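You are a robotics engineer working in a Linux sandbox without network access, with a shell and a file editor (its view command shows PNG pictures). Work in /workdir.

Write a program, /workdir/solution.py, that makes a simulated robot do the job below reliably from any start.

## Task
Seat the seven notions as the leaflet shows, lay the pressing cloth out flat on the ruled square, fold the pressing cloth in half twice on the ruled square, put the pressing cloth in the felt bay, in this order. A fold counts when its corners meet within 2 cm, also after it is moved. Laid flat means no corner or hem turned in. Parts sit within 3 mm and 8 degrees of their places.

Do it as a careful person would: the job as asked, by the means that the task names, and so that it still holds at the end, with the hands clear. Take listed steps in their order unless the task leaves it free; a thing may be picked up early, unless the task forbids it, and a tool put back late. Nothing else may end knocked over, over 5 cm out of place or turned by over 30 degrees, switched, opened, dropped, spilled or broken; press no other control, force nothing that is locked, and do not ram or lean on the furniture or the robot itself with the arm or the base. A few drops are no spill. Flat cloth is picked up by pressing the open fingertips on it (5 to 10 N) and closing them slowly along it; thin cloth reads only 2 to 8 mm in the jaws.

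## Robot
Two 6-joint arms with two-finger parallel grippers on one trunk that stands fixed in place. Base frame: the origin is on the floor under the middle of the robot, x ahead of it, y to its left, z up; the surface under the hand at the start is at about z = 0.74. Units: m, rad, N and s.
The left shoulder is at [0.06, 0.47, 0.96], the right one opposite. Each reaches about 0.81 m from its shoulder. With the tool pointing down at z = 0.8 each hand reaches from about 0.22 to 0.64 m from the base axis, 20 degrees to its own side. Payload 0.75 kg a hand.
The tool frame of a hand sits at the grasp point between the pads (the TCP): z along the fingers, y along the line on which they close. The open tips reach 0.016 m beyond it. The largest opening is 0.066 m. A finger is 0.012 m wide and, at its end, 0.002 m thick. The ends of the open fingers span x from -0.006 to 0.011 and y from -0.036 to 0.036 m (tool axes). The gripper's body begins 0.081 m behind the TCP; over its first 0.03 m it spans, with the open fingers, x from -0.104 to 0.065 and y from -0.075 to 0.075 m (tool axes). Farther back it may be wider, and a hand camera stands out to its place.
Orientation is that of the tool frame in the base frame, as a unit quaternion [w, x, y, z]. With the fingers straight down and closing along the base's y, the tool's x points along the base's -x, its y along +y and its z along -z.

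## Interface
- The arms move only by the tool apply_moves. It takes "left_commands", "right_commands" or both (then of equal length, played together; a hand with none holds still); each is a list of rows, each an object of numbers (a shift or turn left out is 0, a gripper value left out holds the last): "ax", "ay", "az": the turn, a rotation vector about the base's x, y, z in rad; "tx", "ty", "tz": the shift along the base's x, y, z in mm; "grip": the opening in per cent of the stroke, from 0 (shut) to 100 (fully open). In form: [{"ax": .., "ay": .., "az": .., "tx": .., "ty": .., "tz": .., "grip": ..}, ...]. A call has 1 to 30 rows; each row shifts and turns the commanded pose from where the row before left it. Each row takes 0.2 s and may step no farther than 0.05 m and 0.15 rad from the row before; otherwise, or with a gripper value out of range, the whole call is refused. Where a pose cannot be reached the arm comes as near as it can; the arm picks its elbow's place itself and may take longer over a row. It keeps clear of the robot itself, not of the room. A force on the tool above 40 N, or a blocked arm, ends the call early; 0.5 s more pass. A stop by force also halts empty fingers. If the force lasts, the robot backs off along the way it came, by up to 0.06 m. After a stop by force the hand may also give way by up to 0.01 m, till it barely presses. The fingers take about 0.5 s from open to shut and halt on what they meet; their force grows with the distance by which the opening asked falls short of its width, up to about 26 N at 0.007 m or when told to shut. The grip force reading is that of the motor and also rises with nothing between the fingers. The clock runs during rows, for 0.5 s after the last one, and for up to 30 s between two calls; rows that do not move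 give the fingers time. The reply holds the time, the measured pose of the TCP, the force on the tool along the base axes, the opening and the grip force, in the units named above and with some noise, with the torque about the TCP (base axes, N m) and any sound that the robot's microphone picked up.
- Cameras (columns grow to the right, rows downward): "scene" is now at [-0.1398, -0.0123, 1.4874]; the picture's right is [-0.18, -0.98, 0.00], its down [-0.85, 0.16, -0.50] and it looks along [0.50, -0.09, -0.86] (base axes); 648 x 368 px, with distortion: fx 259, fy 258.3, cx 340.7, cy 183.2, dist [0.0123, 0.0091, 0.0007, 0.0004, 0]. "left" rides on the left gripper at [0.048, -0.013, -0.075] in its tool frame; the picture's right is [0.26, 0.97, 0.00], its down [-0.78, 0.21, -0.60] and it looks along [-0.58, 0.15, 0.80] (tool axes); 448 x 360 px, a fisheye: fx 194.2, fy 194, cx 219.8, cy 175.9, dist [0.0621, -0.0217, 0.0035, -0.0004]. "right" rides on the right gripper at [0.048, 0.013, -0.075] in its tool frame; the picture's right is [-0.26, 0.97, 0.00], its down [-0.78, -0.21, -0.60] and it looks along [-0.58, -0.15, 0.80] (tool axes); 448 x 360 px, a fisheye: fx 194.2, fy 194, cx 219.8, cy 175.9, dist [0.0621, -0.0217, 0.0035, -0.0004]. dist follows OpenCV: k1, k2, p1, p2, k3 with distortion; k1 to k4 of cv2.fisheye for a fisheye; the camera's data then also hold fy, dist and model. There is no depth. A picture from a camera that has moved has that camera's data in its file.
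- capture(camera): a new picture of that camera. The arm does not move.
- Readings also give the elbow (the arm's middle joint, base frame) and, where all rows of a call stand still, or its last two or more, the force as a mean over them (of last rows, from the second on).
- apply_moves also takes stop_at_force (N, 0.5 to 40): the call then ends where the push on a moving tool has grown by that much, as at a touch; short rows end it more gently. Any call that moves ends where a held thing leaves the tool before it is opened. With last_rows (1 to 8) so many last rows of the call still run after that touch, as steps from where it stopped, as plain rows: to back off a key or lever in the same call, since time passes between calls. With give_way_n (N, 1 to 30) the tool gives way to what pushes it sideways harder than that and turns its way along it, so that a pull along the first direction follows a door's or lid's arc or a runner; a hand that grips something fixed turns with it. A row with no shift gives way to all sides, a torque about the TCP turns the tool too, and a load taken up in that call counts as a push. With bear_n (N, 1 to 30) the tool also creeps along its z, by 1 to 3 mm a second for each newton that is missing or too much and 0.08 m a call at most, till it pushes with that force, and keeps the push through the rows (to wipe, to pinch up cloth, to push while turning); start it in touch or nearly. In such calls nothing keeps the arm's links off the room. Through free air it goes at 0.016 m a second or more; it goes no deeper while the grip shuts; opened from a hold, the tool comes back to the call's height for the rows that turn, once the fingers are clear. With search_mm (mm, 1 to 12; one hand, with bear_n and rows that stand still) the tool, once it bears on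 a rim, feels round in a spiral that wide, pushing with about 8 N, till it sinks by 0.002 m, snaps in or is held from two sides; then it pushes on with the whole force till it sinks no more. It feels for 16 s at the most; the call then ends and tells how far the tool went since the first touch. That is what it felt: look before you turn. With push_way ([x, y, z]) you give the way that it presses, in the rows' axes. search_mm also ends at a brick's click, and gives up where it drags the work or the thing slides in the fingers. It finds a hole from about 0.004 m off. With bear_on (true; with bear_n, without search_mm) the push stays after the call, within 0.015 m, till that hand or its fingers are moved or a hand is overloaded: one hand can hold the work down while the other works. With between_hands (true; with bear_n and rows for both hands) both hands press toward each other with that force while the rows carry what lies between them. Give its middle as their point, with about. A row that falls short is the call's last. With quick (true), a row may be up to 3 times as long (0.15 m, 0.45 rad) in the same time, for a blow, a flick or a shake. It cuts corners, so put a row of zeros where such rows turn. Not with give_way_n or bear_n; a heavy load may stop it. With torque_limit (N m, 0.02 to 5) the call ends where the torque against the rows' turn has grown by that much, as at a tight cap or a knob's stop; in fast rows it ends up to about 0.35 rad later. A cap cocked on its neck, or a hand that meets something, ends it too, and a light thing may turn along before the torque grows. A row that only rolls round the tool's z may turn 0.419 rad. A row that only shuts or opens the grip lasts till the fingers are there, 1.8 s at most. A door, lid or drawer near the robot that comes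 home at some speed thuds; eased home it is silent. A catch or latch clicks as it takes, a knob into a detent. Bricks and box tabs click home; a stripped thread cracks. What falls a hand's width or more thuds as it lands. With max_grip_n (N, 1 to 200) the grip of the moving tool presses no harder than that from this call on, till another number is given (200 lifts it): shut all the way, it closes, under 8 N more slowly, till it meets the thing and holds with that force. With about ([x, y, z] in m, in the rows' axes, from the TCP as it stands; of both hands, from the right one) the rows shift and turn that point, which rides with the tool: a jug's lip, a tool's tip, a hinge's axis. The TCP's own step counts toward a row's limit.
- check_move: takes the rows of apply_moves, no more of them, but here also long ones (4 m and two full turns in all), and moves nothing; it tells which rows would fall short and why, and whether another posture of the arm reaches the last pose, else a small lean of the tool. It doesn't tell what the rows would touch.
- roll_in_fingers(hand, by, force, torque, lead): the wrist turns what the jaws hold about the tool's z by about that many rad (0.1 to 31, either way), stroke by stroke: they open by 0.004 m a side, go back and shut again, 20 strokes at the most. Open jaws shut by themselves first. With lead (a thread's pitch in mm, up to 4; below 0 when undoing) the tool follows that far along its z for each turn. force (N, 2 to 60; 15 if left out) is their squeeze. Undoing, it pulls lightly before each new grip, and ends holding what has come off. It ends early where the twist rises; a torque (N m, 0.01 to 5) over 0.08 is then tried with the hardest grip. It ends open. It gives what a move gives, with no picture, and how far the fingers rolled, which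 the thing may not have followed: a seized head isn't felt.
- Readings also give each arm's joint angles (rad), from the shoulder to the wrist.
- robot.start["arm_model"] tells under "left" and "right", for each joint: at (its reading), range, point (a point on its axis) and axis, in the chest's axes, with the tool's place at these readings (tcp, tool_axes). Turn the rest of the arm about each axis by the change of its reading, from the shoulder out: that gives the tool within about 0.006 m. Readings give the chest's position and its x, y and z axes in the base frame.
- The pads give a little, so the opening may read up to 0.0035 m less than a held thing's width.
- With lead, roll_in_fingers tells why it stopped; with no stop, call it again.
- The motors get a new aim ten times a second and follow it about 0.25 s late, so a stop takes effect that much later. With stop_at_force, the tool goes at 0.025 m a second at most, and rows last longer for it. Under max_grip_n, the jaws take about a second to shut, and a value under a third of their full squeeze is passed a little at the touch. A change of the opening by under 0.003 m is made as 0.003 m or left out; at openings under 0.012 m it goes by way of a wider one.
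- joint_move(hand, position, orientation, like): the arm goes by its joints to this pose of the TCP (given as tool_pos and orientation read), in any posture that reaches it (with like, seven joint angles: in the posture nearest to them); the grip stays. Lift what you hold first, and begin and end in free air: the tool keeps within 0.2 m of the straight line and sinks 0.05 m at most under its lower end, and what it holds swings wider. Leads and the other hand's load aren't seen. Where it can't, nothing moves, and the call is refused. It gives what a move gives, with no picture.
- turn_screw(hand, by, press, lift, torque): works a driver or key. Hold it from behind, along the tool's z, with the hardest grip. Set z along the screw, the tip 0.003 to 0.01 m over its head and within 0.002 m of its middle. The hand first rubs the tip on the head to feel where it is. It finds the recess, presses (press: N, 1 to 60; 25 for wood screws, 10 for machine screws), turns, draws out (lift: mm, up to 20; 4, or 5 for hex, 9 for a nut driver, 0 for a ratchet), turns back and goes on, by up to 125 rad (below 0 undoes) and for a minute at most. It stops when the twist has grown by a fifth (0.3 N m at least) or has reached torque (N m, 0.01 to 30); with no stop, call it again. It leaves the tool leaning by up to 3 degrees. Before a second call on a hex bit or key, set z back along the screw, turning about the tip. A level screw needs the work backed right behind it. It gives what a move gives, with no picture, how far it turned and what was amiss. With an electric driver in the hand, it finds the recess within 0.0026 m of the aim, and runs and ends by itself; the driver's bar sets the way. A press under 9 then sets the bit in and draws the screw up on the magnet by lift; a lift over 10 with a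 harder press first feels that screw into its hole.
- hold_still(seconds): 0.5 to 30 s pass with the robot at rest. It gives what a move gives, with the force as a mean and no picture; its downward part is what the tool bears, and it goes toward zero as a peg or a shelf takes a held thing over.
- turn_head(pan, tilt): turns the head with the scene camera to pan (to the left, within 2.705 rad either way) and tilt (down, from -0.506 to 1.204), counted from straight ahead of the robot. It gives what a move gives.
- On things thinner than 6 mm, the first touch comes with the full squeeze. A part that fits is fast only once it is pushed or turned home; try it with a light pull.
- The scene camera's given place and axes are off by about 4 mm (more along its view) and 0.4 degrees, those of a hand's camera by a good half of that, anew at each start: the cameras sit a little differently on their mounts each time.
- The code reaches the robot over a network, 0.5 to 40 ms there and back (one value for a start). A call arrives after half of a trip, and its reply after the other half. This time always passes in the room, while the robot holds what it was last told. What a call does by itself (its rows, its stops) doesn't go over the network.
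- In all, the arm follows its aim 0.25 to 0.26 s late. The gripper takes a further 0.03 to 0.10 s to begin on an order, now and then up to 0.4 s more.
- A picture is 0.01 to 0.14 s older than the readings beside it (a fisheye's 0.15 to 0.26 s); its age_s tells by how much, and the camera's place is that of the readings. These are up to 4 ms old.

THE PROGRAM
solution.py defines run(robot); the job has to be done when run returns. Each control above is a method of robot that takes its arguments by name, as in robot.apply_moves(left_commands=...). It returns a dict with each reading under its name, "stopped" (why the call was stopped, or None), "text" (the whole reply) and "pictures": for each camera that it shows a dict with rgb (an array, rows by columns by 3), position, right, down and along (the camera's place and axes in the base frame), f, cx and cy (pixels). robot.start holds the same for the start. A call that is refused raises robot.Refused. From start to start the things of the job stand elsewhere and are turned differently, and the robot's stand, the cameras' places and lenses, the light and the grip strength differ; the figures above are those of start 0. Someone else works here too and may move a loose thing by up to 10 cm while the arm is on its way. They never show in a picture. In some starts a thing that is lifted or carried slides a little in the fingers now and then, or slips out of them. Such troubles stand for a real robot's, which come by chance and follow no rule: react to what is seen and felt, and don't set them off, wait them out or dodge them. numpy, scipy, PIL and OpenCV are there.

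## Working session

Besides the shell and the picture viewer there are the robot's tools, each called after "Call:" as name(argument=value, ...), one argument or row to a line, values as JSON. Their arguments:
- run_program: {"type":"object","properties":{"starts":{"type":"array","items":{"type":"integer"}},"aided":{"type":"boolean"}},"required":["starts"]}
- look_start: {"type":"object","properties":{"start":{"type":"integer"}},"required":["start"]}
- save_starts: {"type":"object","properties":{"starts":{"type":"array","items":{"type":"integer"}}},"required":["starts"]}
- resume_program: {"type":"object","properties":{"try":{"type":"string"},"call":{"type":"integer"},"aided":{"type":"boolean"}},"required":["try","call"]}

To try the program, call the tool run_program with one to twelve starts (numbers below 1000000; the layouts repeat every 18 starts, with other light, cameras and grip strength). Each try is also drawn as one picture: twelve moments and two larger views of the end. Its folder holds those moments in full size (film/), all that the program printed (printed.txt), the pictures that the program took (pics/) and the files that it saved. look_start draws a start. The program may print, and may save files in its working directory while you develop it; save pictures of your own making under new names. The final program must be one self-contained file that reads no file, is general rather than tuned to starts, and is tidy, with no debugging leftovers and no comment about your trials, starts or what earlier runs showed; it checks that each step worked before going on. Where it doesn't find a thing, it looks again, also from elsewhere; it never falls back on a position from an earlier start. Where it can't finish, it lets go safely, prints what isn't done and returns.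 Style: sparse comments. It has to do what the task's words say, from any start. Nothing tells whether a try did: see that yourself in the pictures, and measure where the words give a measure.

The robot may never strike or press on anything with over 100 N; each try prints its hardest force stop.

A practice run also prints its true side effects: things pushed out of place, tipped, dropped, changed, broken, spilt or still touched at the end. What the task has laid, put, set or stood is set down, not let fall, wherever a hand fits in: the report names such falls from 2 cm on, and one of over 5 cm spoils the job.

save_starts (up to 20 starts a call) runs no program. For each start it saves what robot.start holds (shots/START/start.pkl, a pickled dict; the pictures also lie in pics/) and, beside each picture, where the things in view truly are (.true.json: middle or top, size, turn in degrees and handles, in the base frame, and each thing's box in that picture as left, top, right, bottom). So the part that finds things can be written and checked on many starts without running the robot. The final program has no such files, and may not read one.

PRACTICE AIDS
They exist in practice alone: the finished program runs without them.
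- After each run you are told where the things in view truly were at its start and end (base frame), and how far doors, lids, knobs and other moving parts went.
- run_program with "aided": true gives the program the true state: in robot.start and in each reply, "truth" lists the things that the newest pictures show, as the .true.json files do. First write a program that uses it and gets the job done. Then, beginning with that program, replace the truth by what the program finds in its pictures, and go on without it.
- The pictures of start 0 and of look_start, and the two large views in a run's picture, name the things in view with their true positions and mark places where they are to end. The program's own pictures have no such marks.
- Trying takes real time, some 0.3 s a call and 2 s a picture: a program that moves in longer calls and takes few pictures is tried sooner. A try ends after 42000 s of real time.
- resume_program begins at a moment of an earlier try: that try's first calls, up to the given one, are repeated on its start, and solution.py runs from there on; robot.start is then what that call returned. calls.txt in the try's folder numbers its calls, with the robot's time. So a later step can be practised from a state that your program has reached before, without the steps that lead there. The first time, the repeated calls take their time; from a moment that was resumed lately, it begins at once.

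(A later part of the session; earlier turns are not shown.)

Call:
run_program(
  starts=[0],
  aided=true,
)

```text
start 0: the program ran to its end; ended at 824 s after 682 calls; force stops 1, the hardest at 44 N; side effects: none; picture: runs/081_start0/film.png
truly, at the start (base frame, m): blue cotton reel middle [0.363, 0.155, 0.764], turned 179.0 degrees; red cotton reel middle [0.37, 0.352, 0.764], turned -89.0 degrees; black cotton reel middle [0.392, 0.268, 0.764], turned 78.0 degrees; tailors thimble middle [0.297, 0.219, 0.755], turned 163.0 degrees; round tape measure middle [0.281, 0.357, 0.755], turned 74.0 degrees; little pincushion middle [0.293, 0.271, 0.763], turned -150.0 degrees; chalk pen middle [0.311, 0.174, 0.776], turned 47.0 degrees; pressing cloth middle [0.52, 0.341, 0.756], its own corners [[0.473, 0.446, 0.741], [0.46, 0.3, 0.74], [0.578, 0.287, 0.741], [0.589, 0.436, 0.741]], 30% lying open; ruled square top [0.4, -0.08, 0.74], turned -90.0 degrees; felt bay top [0.475, -0.415, 0.748], turned -90.0 degrees; pink notions tray middle [0.323, 0.255, 0.746], turned -89.0 degrees; patched orange t-shirt middle [0.756, 0.321, 0.778], its own corners (two of the hem, then the upper outer ends) [[0.786, 0.298, 0.745], [0.728, 0.309, 0.745], [0.661, 0.288, 0.745], [0.806, 0.364, 0.745]], the middle of its top edge [0.721, 0.325, 0.804], 17% lying open; mending basket middle [0.745, 0.315, 0.767], turned -90.0 degrees
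truly, at the end (base frame, m): blue cotton reel middle [0.319, -0.326, 0.768], turned 125.0 degrees; red cotton reel middle [0.319, -0.386, 0.768], turned 126.0 degrees; black cotton reel middle [0.32, -0.446, 0.768], turned -57.0 degrees; tailors thimble middle [0.321, -0.506, 0.759], turned -71.0 degrees; round tape measure middle [0.261, -0.336, 0.759], turned -19.0 degrees; little pincushion middle [0.296, 0.264, 0.763], turned -150.0 degrees; chalk pen middle [0.313, 0.166, 0.776], turned 48.0 degrees; pressing cloth middle [0.52, 0.341, 0.756], its own corners [[0.473, 0.446, 0.741], [0.46, 0.3, 0.74], [0.578, 0.287, 0.741], [0.589, 0.436, 0.741]], 30% lying open; ruled square top [0.4, -0.08, 0.74], turned -90.0 degrees; felt bay top [0.473, -0.415, 0.748], turned -90.0 degrees; pink notions tray middle [0.325, 0.246, 0.746], turned -88.0 degrees; wooden fitting tray middle [0.408, -0.416, 0.758], turned -90.0 degrees; folded blue t-shirt middle [0.705, -0.47, 0.771], turned -89.0 degrees; folded blue t-shirt middle [0.715, -0.466, 0.75], turned -91.0 degrees
1.3] 1.8 0.86
333 seat_notion black reel True [ 0.2 -0.5  0. ] 0
   settle 343 4 0.001 [[0.2, 0.7, -0.3, 2.8, 0.4, 6.4]] pick_up
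   settle 351 7 0.001 [[-0.6, 0.2, -0.3, -0.0, -0.3, 6.2]] pick_up
   settle 368 5 0.002 [[0.3, -0.5, 1.1, -3.9, -2.3, 1.1]] stand_at_relay
392 hold r False 0.0 [ 4.   0.  22.9]  [ 86.3 -47.3   1.7] 0
394 seat_notion thimble False [-87.9 547.5  -8.5] 0
   settle 432 8 0.001 [[0.4, 0.2, 0.2, -1.0, -0.6, -0.5]] pick_up
   off [ 2.  -1.5 52.5] 0.7 [-3.1 -0.2 28.6] 0.85
   settle 451 8 0.0005 [[0.7, -0.3, 0.5, 0.5, 4.1, -1.8]] line_up
   off [-1.6  1.  21.2] 0.9 [-2.  -0.  26.6] 0.87
   settle 458 4 0.0005 [[0.4, 0.0, -0.1, -1.0, -0.4, 2.1]] line_up
   off [-0.   0.5 20.3] 0.8 [-1.8 -0.  26.5] 0.87
   in  [-1.1 -0.1 10.1] 0.7 [-1.3  0.2 25.5] 0.83 [1.5 0.  4. ]
   down [0.1 0.  1.7] [-9.5 -0.3 17.1]
   home [0.5 0.2 2.7] 2.4 0.89
469 seat_notion thimble True [ 2.  -0.7 -0.5] 0
   settle 479 4 0.001 [[0.4, -0.5, 0.5, 0.7, 2.4, 0.6]] pick_up
   settle 492 4 0.002 [[1.3, 0.1, 0.9, -2.5, -3.2, 1.2]] carry
   off [-1.6 -1.3 46.2] 0.4 [ 0.1 -0.4 21.9] 0.84
   off [-0.3 -0.7 14. ] 0.4 [ 0.1 -0.1 21.7] 0.96
   off [-0.2 -0.5 14.6] 0.1 [ 0.4 -0.2 21.4] 0.92
   in  [-1.3  0.3  3.9] 0.7 [ 0.7 -0.1 21.6] 0.85 [ 0.2 -0.8 10.7]
   down [-1.   0.2  3.6] [-2.2 -2.1 33.8]
   home [-1.5  0.7  4.6] 5.2 0.77
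538 seat_notion tape measure False [ 1.2 -0.1  0. ] 0
   [call 586 stop] stopped in row 1 (right hand): the force on the tool passed its limit at 44 N (the readings are from after the stop); the commanded pose is now the measured one []
   off [-1.4  0.8 44.9] 0.2 [ 0.5 -0.6 24.7] 0.82
   settle 603 8 0.0005 [[-0.8, -1.0, -0.3, -2.7, 3.2, 0.4]] line_up
   off [ 0.7  1.2 15.3] 0.5 [ 0.6 -0.3 24. ] 0.87
   settle 612 6 0.0005 [[-0.0, 0.5, -0.1, 0.8, 2.2, -3.6]] line_up
   off [-1.1 -0.7 13.9] 0.0 [ 0.9 -0.2 23.8] 0.95
   off [ 0.4  0.1 13.6] 0.2 [ 1.   0.1 24.6] 0.87
   in  [-1.  -0.3  2.6] 0.5 [ 0.9 -0.2 24.2] 0.87 [0.3 1.2 4.4]
   down [-0.3 -0.2  1.2] [ 1.5 -0.2 15.3]
   home [-1.5  0.8  5.3] 4.3 0.71
627 seat_notion tape measure False [ 0.9 -0.2  0. ] 0
Traceback (most recent call last):
  File "solution.py", line 1803, in devrun
    try: body(SPY)
         ~~~~^^^^^
  File "solution.py", line 1934, in body
    seat_notions(rig); rig.park(L,R); mark(rig,'seated')
    ~~~~~~~~~~~~^^^^^
  File "solution.py", line 1425, in seat_notions
    raise Failed(f"the {notion.name} could not be seated")
<run_path>.Failed: the tape measure could not be seated
```

```bash
cd /workdir && head -50 runs/081_start0/printed.txt
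```

```text
== call 26 t 39.0 calibrated
   settle 52 6 0.001 [[0.1, -0.1, 0.9, -0.8, -2.2, 2.3]] pick_up
   settle 80 4 0.001 [[0.6, 0.4, 0.4, 3.4, -1.7, -1.6]] pick_up
   settle 89 8 0.001 [[-1.3, -2.4, -1.1, -9.9, 5.6, -1.4]] pick_up
   off [ 0.8 -1.7 45. ] 1.5 [ 2.8 -0.5 26.4] 0.83
   settle 108 8 0.0005 [[-0.2, -0.7, -0.3, -2.6, 0.9, 5.9]] line_up
   off [ 0.7  0.8 34.9] 0.5 [ 3.  -0.6 26.4] 0.81
   settle 119 8 0.0005 [[-0.2, 0.3, 0.3, 0.3, -2.3, 0.1]] line_up
   off [ 1.4 -0.3 33.4] 0.6 [ 2.9 -0.2 26.2] 0.81
   off [ 0.2 -0.5 33.6] 0.4 [ 2.9 -0.3 26.2] 0.81
   in  [ 0.4  0.  24.9] 0.6 [ 3.  -0.  26.3] 0.78 [3.3 0.3 3.5]
   down [-1.1 -0.3  0.2] [1.3 1.8 7.2]
   home [ 0.8  0.1 -0.5] 0.5 0.72
136 seat_notion blue reel True [-0.3 -1.   0. ] 0
   settle 157 4 0.002 [[0.8, -0.8, 0.0, -7.6, -0.8, 1.8]] carry
   settle 164 4 0.002 [[-0.3, 0.2, 1.9, 2.9, 1.7, 1.6]] stand_at_relay
   off [ 0.4 -0.3 56.4] 0.8 [-0.4 -0.5 25. ] 0.88
   settle 204 8 0.0005 [[1.4, -0.1, 0.5, 3.0, -5.2, -1.1]] line_up
   off [-1.7 -0.3 33.8] 0.7 [-0.4 -0.3 24.9] 0.9
   settle 215 8 0.0005 [[-1.8, -0.8, -0.6, -1.3, 2.9, -3.6]] line_up
   off [ 1.5  0.7 34.4] 0.5 [-0.2 -0.3 24.8] 0.92
   settle 226 8 0.0005 [[-1.2, -0.1, -0.1, -2.2, 1.2, -1.1]] line_up
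   off [ 1.8  0.4 33.9] 0.6 [-0.2 -0.3 25.1] 0.91
   off [ 0.2 -0.2 34.8] 0.3 [-0.2 -0.4 24.9] 0.89
   in  [-0.1 -1.  22.9] 0.3 [-0.5 -0.4 25.2] 0.84 [1.4 1.4 3.7]
   down [-1.9 -0.5  0.4] [-5.1  0.1 14. ]
   home [-0.3  0.2  1.1] 1.1 0.89
243 seat_notion red reel True [-1.3 -0.7  0. ] 0
   settle 255 6 0.001 [[-0.2, 0.9, 0.0, 4.7, 2.5, 8.0]] pick_up
   settle 262 6 0.001 [[-0.8, 0.6, 0.2, 2.5, 3.1, -0.4]] pick_up
   settle 274 6 0.002 [[0.0, 0.9, 1.3, 5.7, 3.7, -2.6]] carry
   settle 298 7 0.001 [[-0.2, -0.1, -0.4, 2.6, -0.0, 0.0]] pick_up
   off [ 0.8 -0.2 56. ] 1.2 [-2.2 -0.2 24.8] 0.83
   off [ 1.1  1.  34.2] 0.8 [-1.3 -0.2 23.8] 0.86
   settle 322 4 0.0005 [[0.1, 0.0, -0.5, -1.9, 0.2, 2.4]] line_up
   off [-0.2 -0.3 34.6] 0.3 [-1.2 -0.  24.4] 0.83
   in  [-0.7  0.4 22.4] 0.2 [-1.3 -0.2 23.8] 0.82 [ 3.  -0.2  3.9]
   down [-1.4  0.8  1.1] [ 0.5 -0.1 13.6]
   home [-0.3 -0.6  1.3] 1.8 0.86
333 seat_notion black reel True [ 0.2 -0.5  0. ] 0
   settle 343 4 0.001 [[0.2, 0.7, -0.3, 2.8, 0.4, 6.4]] pick_up
   settle 351 7 0.001 [[-0.6, 0.2, -0.3, -0.0, -0.3, 6.2]] pick_up
   settle 368 5 0.002 [[0.3, -0.5, 1.1, -3.9, -2.3, 1.1]] stand_at_relay
392 hold r False 0.0 [ 4.   0.  22.9]  [ 86.3 -47.3   1.7] 0
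394 seat_notion thimble False [-87.9 547.5  -8.5] 0
   settle 432 8 0.001 [[0.4, 0.2, 0.2, -1.0, -0.6, -0.5]] pick_up
   off [ 2.  -1.5 52.5] 0.7 [-3.1 -0.2 28.6] 0.85
   settle 451 8 0.0005 [[0.7, -0.3, 0.5, 0.5, 4.1, -1.8]] line_up
   off [-1.6  1.  21.2] 0.9 [-2.  -0.  26.6] 0.87
   settle 458 4 0.0005 [[0.4, 0.0, -0.1, -1.0, -0.4, 2.1]] line_up
```

```bash
cd /workdir && cat > e50.py <<'E'
def body(robot):
    rig=Rig(robot); R=rig.right; out=[]
    rig.move({R:R.over([0.3,-0.4,0.83],0.0)})
    cmd=R.q.copy(); q0=R.q.copy(); sc=np.array([1,1.5,1.5,0.6,0.6,0.6])*1e-3
    for d in [6,6,6]+[-2]*14+[2]*14:
        new=cmd+d*sc; t=R.nominal(cmd)[0].twist_to(R.nominal(new)[0]); cmd=new
        rig.take(robot.apply_moves(right_commands=[dict(zip(("tx","ty","tz","ax","ay","az"),map(float,t*[1e3,1e3,1e3,1,1,1])))]))
        out.append((1e3*(R.q-q0)))
    out=np.array(out)
    for j in range(6): print(j,' '.join(f'{x:.1f}' for x in np.diff(out[:,j])[1:]))
E
./x.sh e50.py; python3 - <<'P'
from dev import *
V=[v for v in views('081') if v.fisheye]
print([(v.call,v.tag[:22]) for v in V if 365<v.call<400 or 500<v.call<540])
W=[v for v in V if 365<v.call<400][-3:]+[v for v in V if 500<v.call<540][-3:]
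N={n.name:n for n in the_notions()}; ims=[]
for v in W:
    im=big(v.rgb,2)
    if hasattr(v,'hold'):
        n=N[v.name]; p=v.pose*v.mount.inverse()*Pose(*v.hold); dots(im,v.project(n.outline(v,p)[0]),2,(0,255,0),0.9)
    ims.append(label(cv2.resize(im[::-1,::-1][160:,130:770],None,fx=0.6,fy=0.6,interpolation=cv2.INTER_AREA),f'{v.call} {v.tag}'))
    if v.call>500:
        t=see_tray(v,flat_pose(*tpos(v,'wooden fitting tray')[:2],0,0.748),[tpos(v,'round tape measure')-UP*0.011+N['tape measure'].points]); print(v.call,v.sure,None if t is None else ((1e3*(t([-0.147,0.08,0])-at_height(tpos(v,'wooden fitting tray'),0.748)-[-0.147,0.08,0])).round(1),np.degrees(turn_between(np.eye(3),t.R)).round(1)),(1e3*(p.p+UP*0.011-tpos(v,'round tape measure'))).round(1))
show('a',montage(ims,3,1.0))
P
```

```text
[(381, 'R clear_look<pick_up'), (392, 'seated thimble'), (509, 'R clear_look<pick_up'), (518, 'hand tape measure'), (523, 'hand tape measure'), (526, 'hand tape measure'), (529, 'hand tape measure'), (532, 'hand tape measure'), (538, 'seated tape measure')]
529 False None [-1.6  0.4  0.9]
532 False None [-1.5  0.3  0.9]
538 True (array([ 0.2, -0.2, -1.1]), array([ 0.1, -0.2, -0.2])) [-2.5  0.3  2.9]
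```

View /workdir/view/a.png

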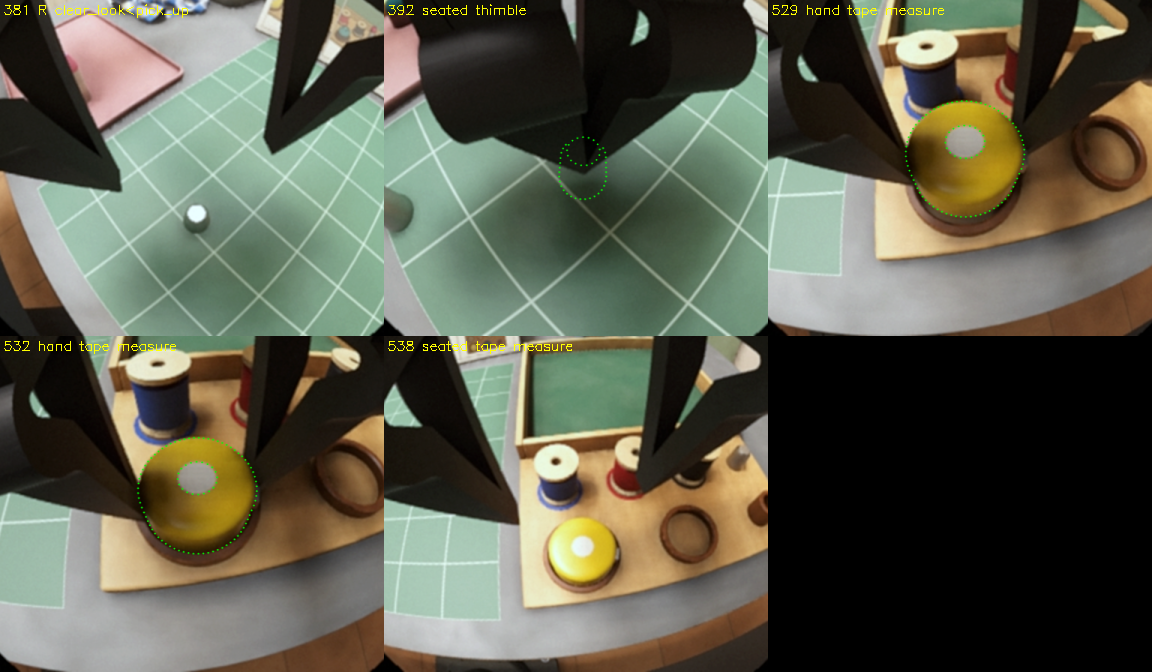

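Call:
run_program(
  starts=[0,5],
  aided=true,
)

```text
start 0: the program ran to its end; ended at 27 s after 32 calls; force stops 0; side effects: none; picture: runs/082_start0/film.png
truly, at the start (base frame, m): blue cotton reel middle [0.363, 0.155, 0.764], turned 179.0 degrees; red cotton reel middle [0.37, 0.352, 0.764], turned -89.0 degrees; black cotton reel middle [0.392, 0.268, 0.764], turned 78.0 degrees; tailors thimble middle [0.297, 0.219, 0.755], turned 163.0 degrees; round tape measure middle [0.281, 0.357, 0.755], turned 74.0 degrees; little pincushion middle [0.293, 0.271, 0.763], turned -150.0 degrees; chalk pen middle [0.311, 0.174, 0.776], turned 47.0 degrees; pressing cloth middle [0.52, 0.341, 0.756], its own corners [[0.473, 0.446, 0.741], [0.46, 0.3, 0.74], [0.578, 0.287, 0.741], [0.589, 0.436, 0.741]], 30% lying open; ruled square top [0.4, -0.08, 0.74], turned -90.0 degrees; felt bay top [0.475, -0.415, 0.748], turned -90.0 degrees; pink notions tray middle [0.323, 0.255, 0.746], turned -89.0 degrees; patched orange t-shirt middle [0.756, 0.321, 0.778], its own corners (two of the hem, then the upper outer ends) [[0.786, 0.298, 0.745], [0.728, 0.309, 0.745], [0.661, 0.288, 0.745], [0.806, 0.364, 0.745]], the middle of its top edge [0.721, 0.325, 0.804], 17% lying open; mending basket middle [0.745, 0.315, 0.767], turned -90.0 degrees
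truly, at the end (base frame, m): blue cotton reel middle [0.363, 0.155, 0.764], turned 179.0 degrees; red cotton reel middle [0.37, 0.352, 0.764], turned -89.0 degrees; black cotton reel middle [0.392, 0.268, 0.764], turned 78.0 degrees; tailors thimble middle [0.297, 0.219, 0.755], turned 163.0 degrees; round tape measure middle [0.281, 0.357, 0.755], turned 74.0 degrees; little pincushion middle [0.293, 0.271, 0.763], turned -150.0 degrees; chalk pen middle [0.311, 0.174, 0.776], turned 47.0 degrees; pressing cloth middle [0.52, 0.341, 0.756], its own corners [[0.473, 0.446, 0.741], [0.46, 0.3, 0.74], [0.578, 0.287, 0.741], [0.589, 0.436, 0.741]], 30% lying open; ruled square top [0.4, -0.08, 0.74], turned -90.0 degrees; felt bay top [0.475, -0.415, 0.748], turned -90.0 degrees; wooden fitting tray middle [0.41, -0.415, 0.758], turned -90.0 degrees; pink notions tray middle [0.323, 0.255, 0.746], turned -89.0 degrees; patched orange t-shirt middle [0.756, 0.321, 0.778], its own corners (two of the hem, then the upper outer ends) [[0.786, 0.298, 0.745], [0.728, 0.309, 0.745], [0.661, 0.288, 0.745], [0.806, 0.364, 0.745]], the middle of its top edge [0.721, 0.325, 0.804], 17% lying open; mending basket middle [0.745, 0.315, 0.767], turned -90.0 degrees; folded blue t-shirt middle [0.705, -0.47, 0.771], turned -89.0 degrees; folded blue t-shirt middle [0.715, -0.466, 0.75], turned -91.0 degrees
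0 6.9 0.8 -0.3 -0.9 0.5 -2.6 -4.1 -1.3 -2.8 -3.1 0.8 -2.6 -2.5 -2.6 -4.3 -1.3 1.6 -0.7 5.0 3.9 -0.7 0.5 4.0 2.5 1.7 -1.9 5.3 2.7 2.3
1 9.8 0.4 -0.5 0.2 -0.5 0.2 -2.8 -1.4 -3.5 -3.7 -1.1 -2.5 -3.5 -0.9 -4.0 -3.1 -0.9 0.1 1.2 -1.0 3.2 1.8 5.7 2.0 6.7 1.0 -0.2 3.4 1.5
2 8.2 1.6 1.7 -0.1 -0.3 -6.2 -2.2 -0.4 -3.7 -0.2 -7.3 -2.7 -1.3 -4.1 -3.7 -1.2 1.1 2.5 -1.0 5.8 1.7 4.5 -0.3 5.3 2.4 2.6 4.2 3.2 1.0
3 0.7 2.4 2.8 0.6 -5.3 -3.3 1.5 -0.8 0.3 -0.3 -8.3 2.8 0.6 -1.6 -0.8 -5.2 3.0 3.0 -0.8 -2.1 4.5 0.9 1.7 1.1 2.0 4.3 -3.9 1.3 -1.2
4 4.6 3.8 -9.9 1.9 -4.5 6.6 -5.5 -0.1 1.0 -4.2 3.5 -3.5 -1.4 1.1 -2.5 -1.1 -0.8 -3.0 6.0 -2.5 6.7 -4.3 6.6 -5.4 3.0 -0.2 0.7 3.6 1.8
5 6.2 -1.0 -4.5 -1.4 0.6 2.1 -9.2 1.3 -3.0 -4.9 5.3 -0.8 -4.9 -1.3 0.3 2.7 1.3 -3.0 5.7 7.5 -2.1 -0.3 2.7 -0.5 2.2 -7.3 8.2 1.7 1.3

start 5: the program ran to its end; ended at 27 s after 32 calls; force stops 0; side effects: none; picture: runs/082_start5/film.png
truly, at the start (base frame, m): blue cotton reel middle [0.321, 0.177, 0.764], turned 115.0 degrees; red cotton reel middle [0.451, 0.204, 0.76], turned -140.0 degrees; black cotton reel middle [0.346, 0.337, 0.764], turned -41.0 degrees; tailors thimble middle [0.394, 0.249, 0.755], turned -153.0 degrees; round tape measure middle [0.272, 0.31, 0.755], turned -87.0 degrees; little pincushion middle [0.252, 0.217, 0.763], turned -31.0 degrees; chalk pen middle [0.322, 0.259, 0.776], turned -27.0 degrees; pressing cloth middle [0.52, 0.341, 0.756], its own corners [[0.473, 0.446, 0.741], [0.46, 0.3, 0.74], [0.578, 0.287, 0.741], [0.589, 0.436, 0.741]], 30% lying open; ruled square top [0.4, -0.08, 0.74], turned -90.0 degrees; felt bay top [0.475, -0.415, 0.748], turned -90.0 degrees; pink notions tray middle [0.316, 0.232, 0.746], turned -87.0 degrees
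truly, at the end (base frame, m): blue cotton reel middle [0.321, 0.177, 0.764], turned 115.0 degrees; red cotton reel middle [0.451, 0.204, 0.76], turned -140.0 degrees; black cotton reel middle [0.346, 0.337, 0.764], turned -41.0 degrees; tailors thimble middle [0.394, 0.249, 0.755], turned -153.0 degrees; round tape measure middle [0.272, 0.31, 0.755], turned -87.0 degrees; little pincushion middle [0.252, 0.217, 0.763], turned -31.0 degrees; chalk pen middle [0.322, 0.259, 0.776], turned -27.0 degrees; pressing cloth middle [0.52, 0.341, 0.756], its own corners [[0.473, 0.446, 0.741], [0.46, 0.3, 0.74], [0.578, 0.287, 0.741], [0.589, 0.436, 0.741]], 30% lying open; ruled square top [0.4, -0.08, 0.74], turned -90.0 degrees; felt bay top [0.475, -0.415, 0.748], turned -90.0 degrees; wooden fitting tray middle [0.41, -0.415, 0.758], turned -90.0 degrees; pink notions tray middle [0.316, 0.232, 0.746], turned -87.0 degrees; folded blue t-shirt middle [0.705, -0.47, 0.771], turned -89.0 degrees; folded blue t-shirt middle [0.715, -0.466, 0.75], turned -91.0 degrees
0 1.2 0.9 0.6 0.6 -1.0 -1.2 2.2 -1.1 0.1 -6.2 0.9 -6.4 0.3 -3.6 -0.5 0.2 -0.4 -2.9 2.3 1.6 0.6 2.0 0.9 5.1 2.6 -2.3 6.1 -0.7 0.5
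1 4.4 2.4 -0.2 -0.6 0.8 -0.7 -2.6 -1.8 -2.9 -1.6 -4.6 -3.4 -3.1 -1.8 -1.2 -0.2 -1.1 0.6 0.2 -0.9 1.8 1.6 4.2 1.5 3.3 2.4 2.4 5.0 0.0
2 15.1 -0.9 0.2 0.5 -2.1 -2.0 -5.4 -1.5 -4.1 -2.7 -1.7 -4.7 -3.4 -1.9 -8.1 0.8 3.4 0.2 6.7 1.1 1.3 3.6 0.2 2.2 6.5 0.5 4.3 0.7 6.9
3 10.5 -5.1 -0.0 -1.4 -0.2 1.2 -4.5 -1.0 -7.0 4.9 -8.3 2.7 -0.1 3.6 -2.4 -2.1 6.7 1.4 -3.6 -3.8 1.5 0.9 2.2 0.3 -2.5 6.6 -1.6 7.4 0.4
4 -2.5 1.4 -0.0 -3.8 1.3 -1.6 -3.8 1.4 -2.2 1.4 1.4 -0.7 -1.8 -3.1 3.5 -6.4 -1.3 3.1 -0.3 6.5 0.7 -3.3 9.7 -3.8 -1.1 6.3 -4.5 5.6 -7.0
5 -1.0 2.8 -1.4 1.6 -0.9 -4.1 5.7 -2.3 -0.5 -1.8 1.2 -2.3 -1.6 -8.4 -0.6 1.7 -5.5 2.1 7.0 4.5 -0.6 1.2 1.3 2.8 4.4 -3.3 5.1 -6.3 0.1
```

```bash
cd /workdir && cat > e50.py <<'E'
def body(robot):
    rig=Rig(robot); R=rig.right; out=[]
    rig.move({R:R.over([0.3,-0.4,0.83],0.0)}); rig.pause(1.0)
    for i in range(4):
        rig.pause(); r=rig.reply; print(r['right_tool_pos'],r['right_orientation'],r['right_joint angles'],r['right_elbow'])
    q=np.array(r['right_joint angles'])[JOINTS]; print(R.nominal(q)[0].twist_to(R.reading)*1e3)
    cmd=q.copy(); sc=np.array([1,1.5,1.5,1,1,1])*1e-3
    for d in [6,6,6]+[-2]*11+[2]*11:
        new=cmd+d*sc; t=R.nominal(cmd)[0].twist_to(R.nominal(new)[0]); cmd=new
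        rig.take(robot.apply_moves(right_commands=[dict(zip(("tx","ty","tz","ax","ay","az"),map(float,t*[1e3,1e3,1e3,1,1,1])))]))
        out.append(1e3*np.r_[np.array(rig.reply['right_joint angles'])[JOINTS],rig.reply['right_tool_pos']])
    out=np.array(out)
    for j in range(9): print(j,' '.join(f'{x:.0f}' if j<6 else f'{x:.1f}' for x in np.diff(out[:,j])[1:]))
    for p in ([0.4,-0.1,0.8],[0.25,-0.5,0.9]):
        rig.move({R:R.over(p,0.5)}); rig.pause(); q=np.array(rig.reply['right_joint angles'])[JOINTS]; print(R.nominal(q)[0].twist_to(R.reading)*1e3)
E
./x.sh e50.py
```

```text
(no output)
```

Call:
resume_program(
  try="082_start5",
  call=1,
)

```text
start 5: the program ran to its end; ended at 39 s after 35 calls; force stops 0; side effects: none; picture: runs/083_start5/film.png
truly, at the start (base frame, m): blue cotton reel middle [0.321, 0.177, 0.764], turned 115.0 degrees; red cotton reel middle [0.451, 0.204, 0.76], turned -140.0 degrees; black cotton reel middle [0.346, 0.337, 0.764], turned -41.0 degrees; tailors thimble middle [0.394, 0.249, 0.755], turned -153.0 degrees; round tape measure middle [0.272, 0.31, 0.755], turned -87.0 degrees; little pincushion middle [0.252, 0.217, 0.763], turned -31.0 degrees; chalk pen middle [0.322, 0.259, 0.776], turned -27.0 degrees; pressing cloth middle [0.52, 0.341, 0.756], its own corners [[0.473, 0.446, 0.741], [0.46, 0.3, 0.74], [0.578, 0.287, 0.741], [0.589, 0.436, 0.741]], 30% lying open; ruled square top [0.4, -0.08, 0.74], turned -90.0 degrees; felt bay top [0.475, -0.415, 0.748], turned -90.0 degrees; pink notions tray middle [0.316, 0.232, 0.746], turned -87.0 degrees
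truly, at the end (base frame, m): blue cotton reel middle [0.321, 0.177, 0.764], turned 115.0 degrees; red cotton reel middle [0.451, 0.204, 0.76], turned -140.0 degrees; black cotton reel middle [0.346, 0.337, 0.764], turned -41.0 degrees; tailors thimble middle [0.394, 0.249, 0.755], turned -153.0 degrees; round tape measure middle [0.272, 0.31, 0.755], turned -87.0 degrees; little pincushion middle [0.252, 0.217, 0.763], turned -31.0 degrees; chalk pen middle [0.322, 0.259, 0.776], turned -27.0 degrees; pressing cloth middle [0.52, 0.341, 0.756], its own corners [[0.473, 0.446, 0.741], [0.46, 0.3, 0.74], [0.578, 0.287, 0.741], [0.589, 0.436, 0.741]], 30% lying open; ruled square top [0.4, -0.08, 0.74], turned -90.0 degrees; felt bay top [0.475, -0.415, 0.748], turned -90.0 degrees; wooden fitting tray middle [0.41, -0.415, 0.758], turned -90.0 degrees; pink notions tray middle [0.316, 0.232, 0.746], turned -87.0 degrees
[0.3011, -0.4019, 0.8279] [-0.003, 0.002, 1.0, 0.002] [0.271, 0.007, 0.0, 2.447, 0.009, 0.695, 0.265] [0.1188, -0.4541, 1.2599]
[0.3012, -0.4018, 0.8279] [-0.003, 0.002, 1.0, 0.002] [0.271, 0.007, 0.0, 2.447, 0.009, 0.695, 0.265] [0.1188, -0.4541, 1.2599]
[0.3013, -0.4018, 0.8279] [-0.003, 0.002, 1.0, 0.002] [0.271, 0.007, 0.0, 2.447, 0.009, 0.695, 0.265] [0.1188, -0.4541, 1.2599]
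[0.3014, -0.4017, 0.8279] [-0.003, 0.002, 1.0, 0.002] [0.271, 0.007, 0.0, 2.447, 0.009, 0.695, 0.265] [0.1188, -0.4541, 1.2599]
[ 0.2793  0.0975 -0.0136  0.4638 -1.8693 -2.3182]
0 8 0 0 0 0 0 0 0 -3 -2 -3 -2 0 0 0 0 3 0 0 0 2 5 2
1 9 4 0 0 0 0 -2 -5 -4 -5 -5 0 0 0 0 0 3 4 1 2 7 0 4
2 7 2 0 0 0 -6 -1 -4 -2 -3 -2 -7 -2 0 2 9 0 2 0 7 0 0 3
3 -2 4 1 0 -5 -9 0 0 0 -6 -2 0 0 5 -3 0 0 3 5 0 4 0 5
4 7 -3 2 -2 -4 2 -5 -2 -2 -1 -2 0 -4 2 5 -5 4 5 5 -2 9 2 5
5 7 0 0 -5 0 5 0 -1 -6 0 -5 -1 0 -2 5 5 2 0 0 0 2 3 4
6 -6.8 -0.1 -0.4 0.6 0.6 2.5 2.1 1.8 2.6 1.9 2.2 3.3 0.9 -0.2 -1.4 -2.3 -1.2 -2.7 -1.9 -2.0 -3.0 -1.0 -3.3
7 0.2 0.3 0.0 0.2 -0.4 -0.5 0.6 0.4 -0.5 -0.5 -0.4 0.8 0.3 0.5 -1.0 -0.8 0.3 0.2 -0.1 -0.5 -0.1 0.8 0.6
8 -3.8 -0.7 0.0 0.0 0.0 0.8 0.6 1.7 1.6 1.7 1.3 1.3 0.4 0.0 -0.3 -1.4 -0.5 -1.1 -1.2 -1.0 -1.6 -0.2 -1.3
[ 0.1837 -0.2963 -0.3329 -1.2232  1.3986  0.6172]
[ 0.0255  0.0222 -0.0384  1.4498  0.3934 -1.6327]
```

```bash
cd /workdir && ls && wc -l src/*.py && cat x.sh p.sh build.py
```

```text
all.sh
both.sh
build.py
common.py
cs.py
cu.py
dev.py
devhook.py
e.py
e1.py
e10.py
e11.py
e12.py
e13.py
e14.py
e15.py
e16.py
e17.py
e18.py
e19.py
e2.py
e20.py
e21.py
e22.py
e23.py
e24.py
e25.py
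e26.py
e27.py
e28.py
e29.py
e3.py
e30.py
e31.py
e32.py
e33.py
e34.py
e35.py
e36.py
e37.py
e38.py
e39.py
e4.py
e40.py
e41.py
e42.py
e43.py
e44.py
e45.py
e46.py
e47.py
e48.py
e49.py
e5.py
e50.py
e6.py
e7.py
e8.py
e9.py
ep.py
fs.py
geo.py
hv.py
hw.py
kin.py
matfit.py
mont.py
nv.py
old
p.sh
pics
plot.py
pnp0.pkl
pnp5.pkl
runs
sh.py
sheet.py
shots
solution.py
src
start0
t1.py
t_cloth.py
t_det.py
t_finger.py
t_hand.py
t_lim.py
t_prof.py
t_prof2.py
t_prof3.py
t_tray.py
tv.py
v2.sh
view
x.sh
zs.py
  269 src/a_geometry.py
  274 src/b_robot.py
  144 src/c_mat.py
  159 src/d_cloth_sight.py
  125 src/e_tray_sight.py
  117 src/f_notion_sight.py
  325 src/f_notions.py
  259 src/g_cloth.py
   76 src/h_fold.py
 1748 total
#!/bin/bash
cd /workdir; cat common.py $1 > e.py; python3 build.py e.py $2
#!/bin/bash
# p.sh eN.py RUN 'params'
cd /workdir; (echo "$3"; cat $1) > ep.py; ./x.sh ep.py $2
import sys, glob, pickle
src="\n\n".join(open(f).read() for f in sorted(glob.glob('/workdir/src/*.py')))
if len(sys.argv)>1:
    src+="\n\n"+open('/workdir/devhook.py').read()+"\n\n"
    if len(sys.argv)>2:
        S=pickle.load(open(glob.glob(f'/workdir/runs/{sys.argv[2]}*/log.pkl')[0],'rb'))[1]
        src+="STATE="+repr(S[max(S)])+"\n"
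    src+=open(sys.argv[1]).read()
open('/workdir/solution.py','w').write(src)
compile(src,'solution','exec')
```

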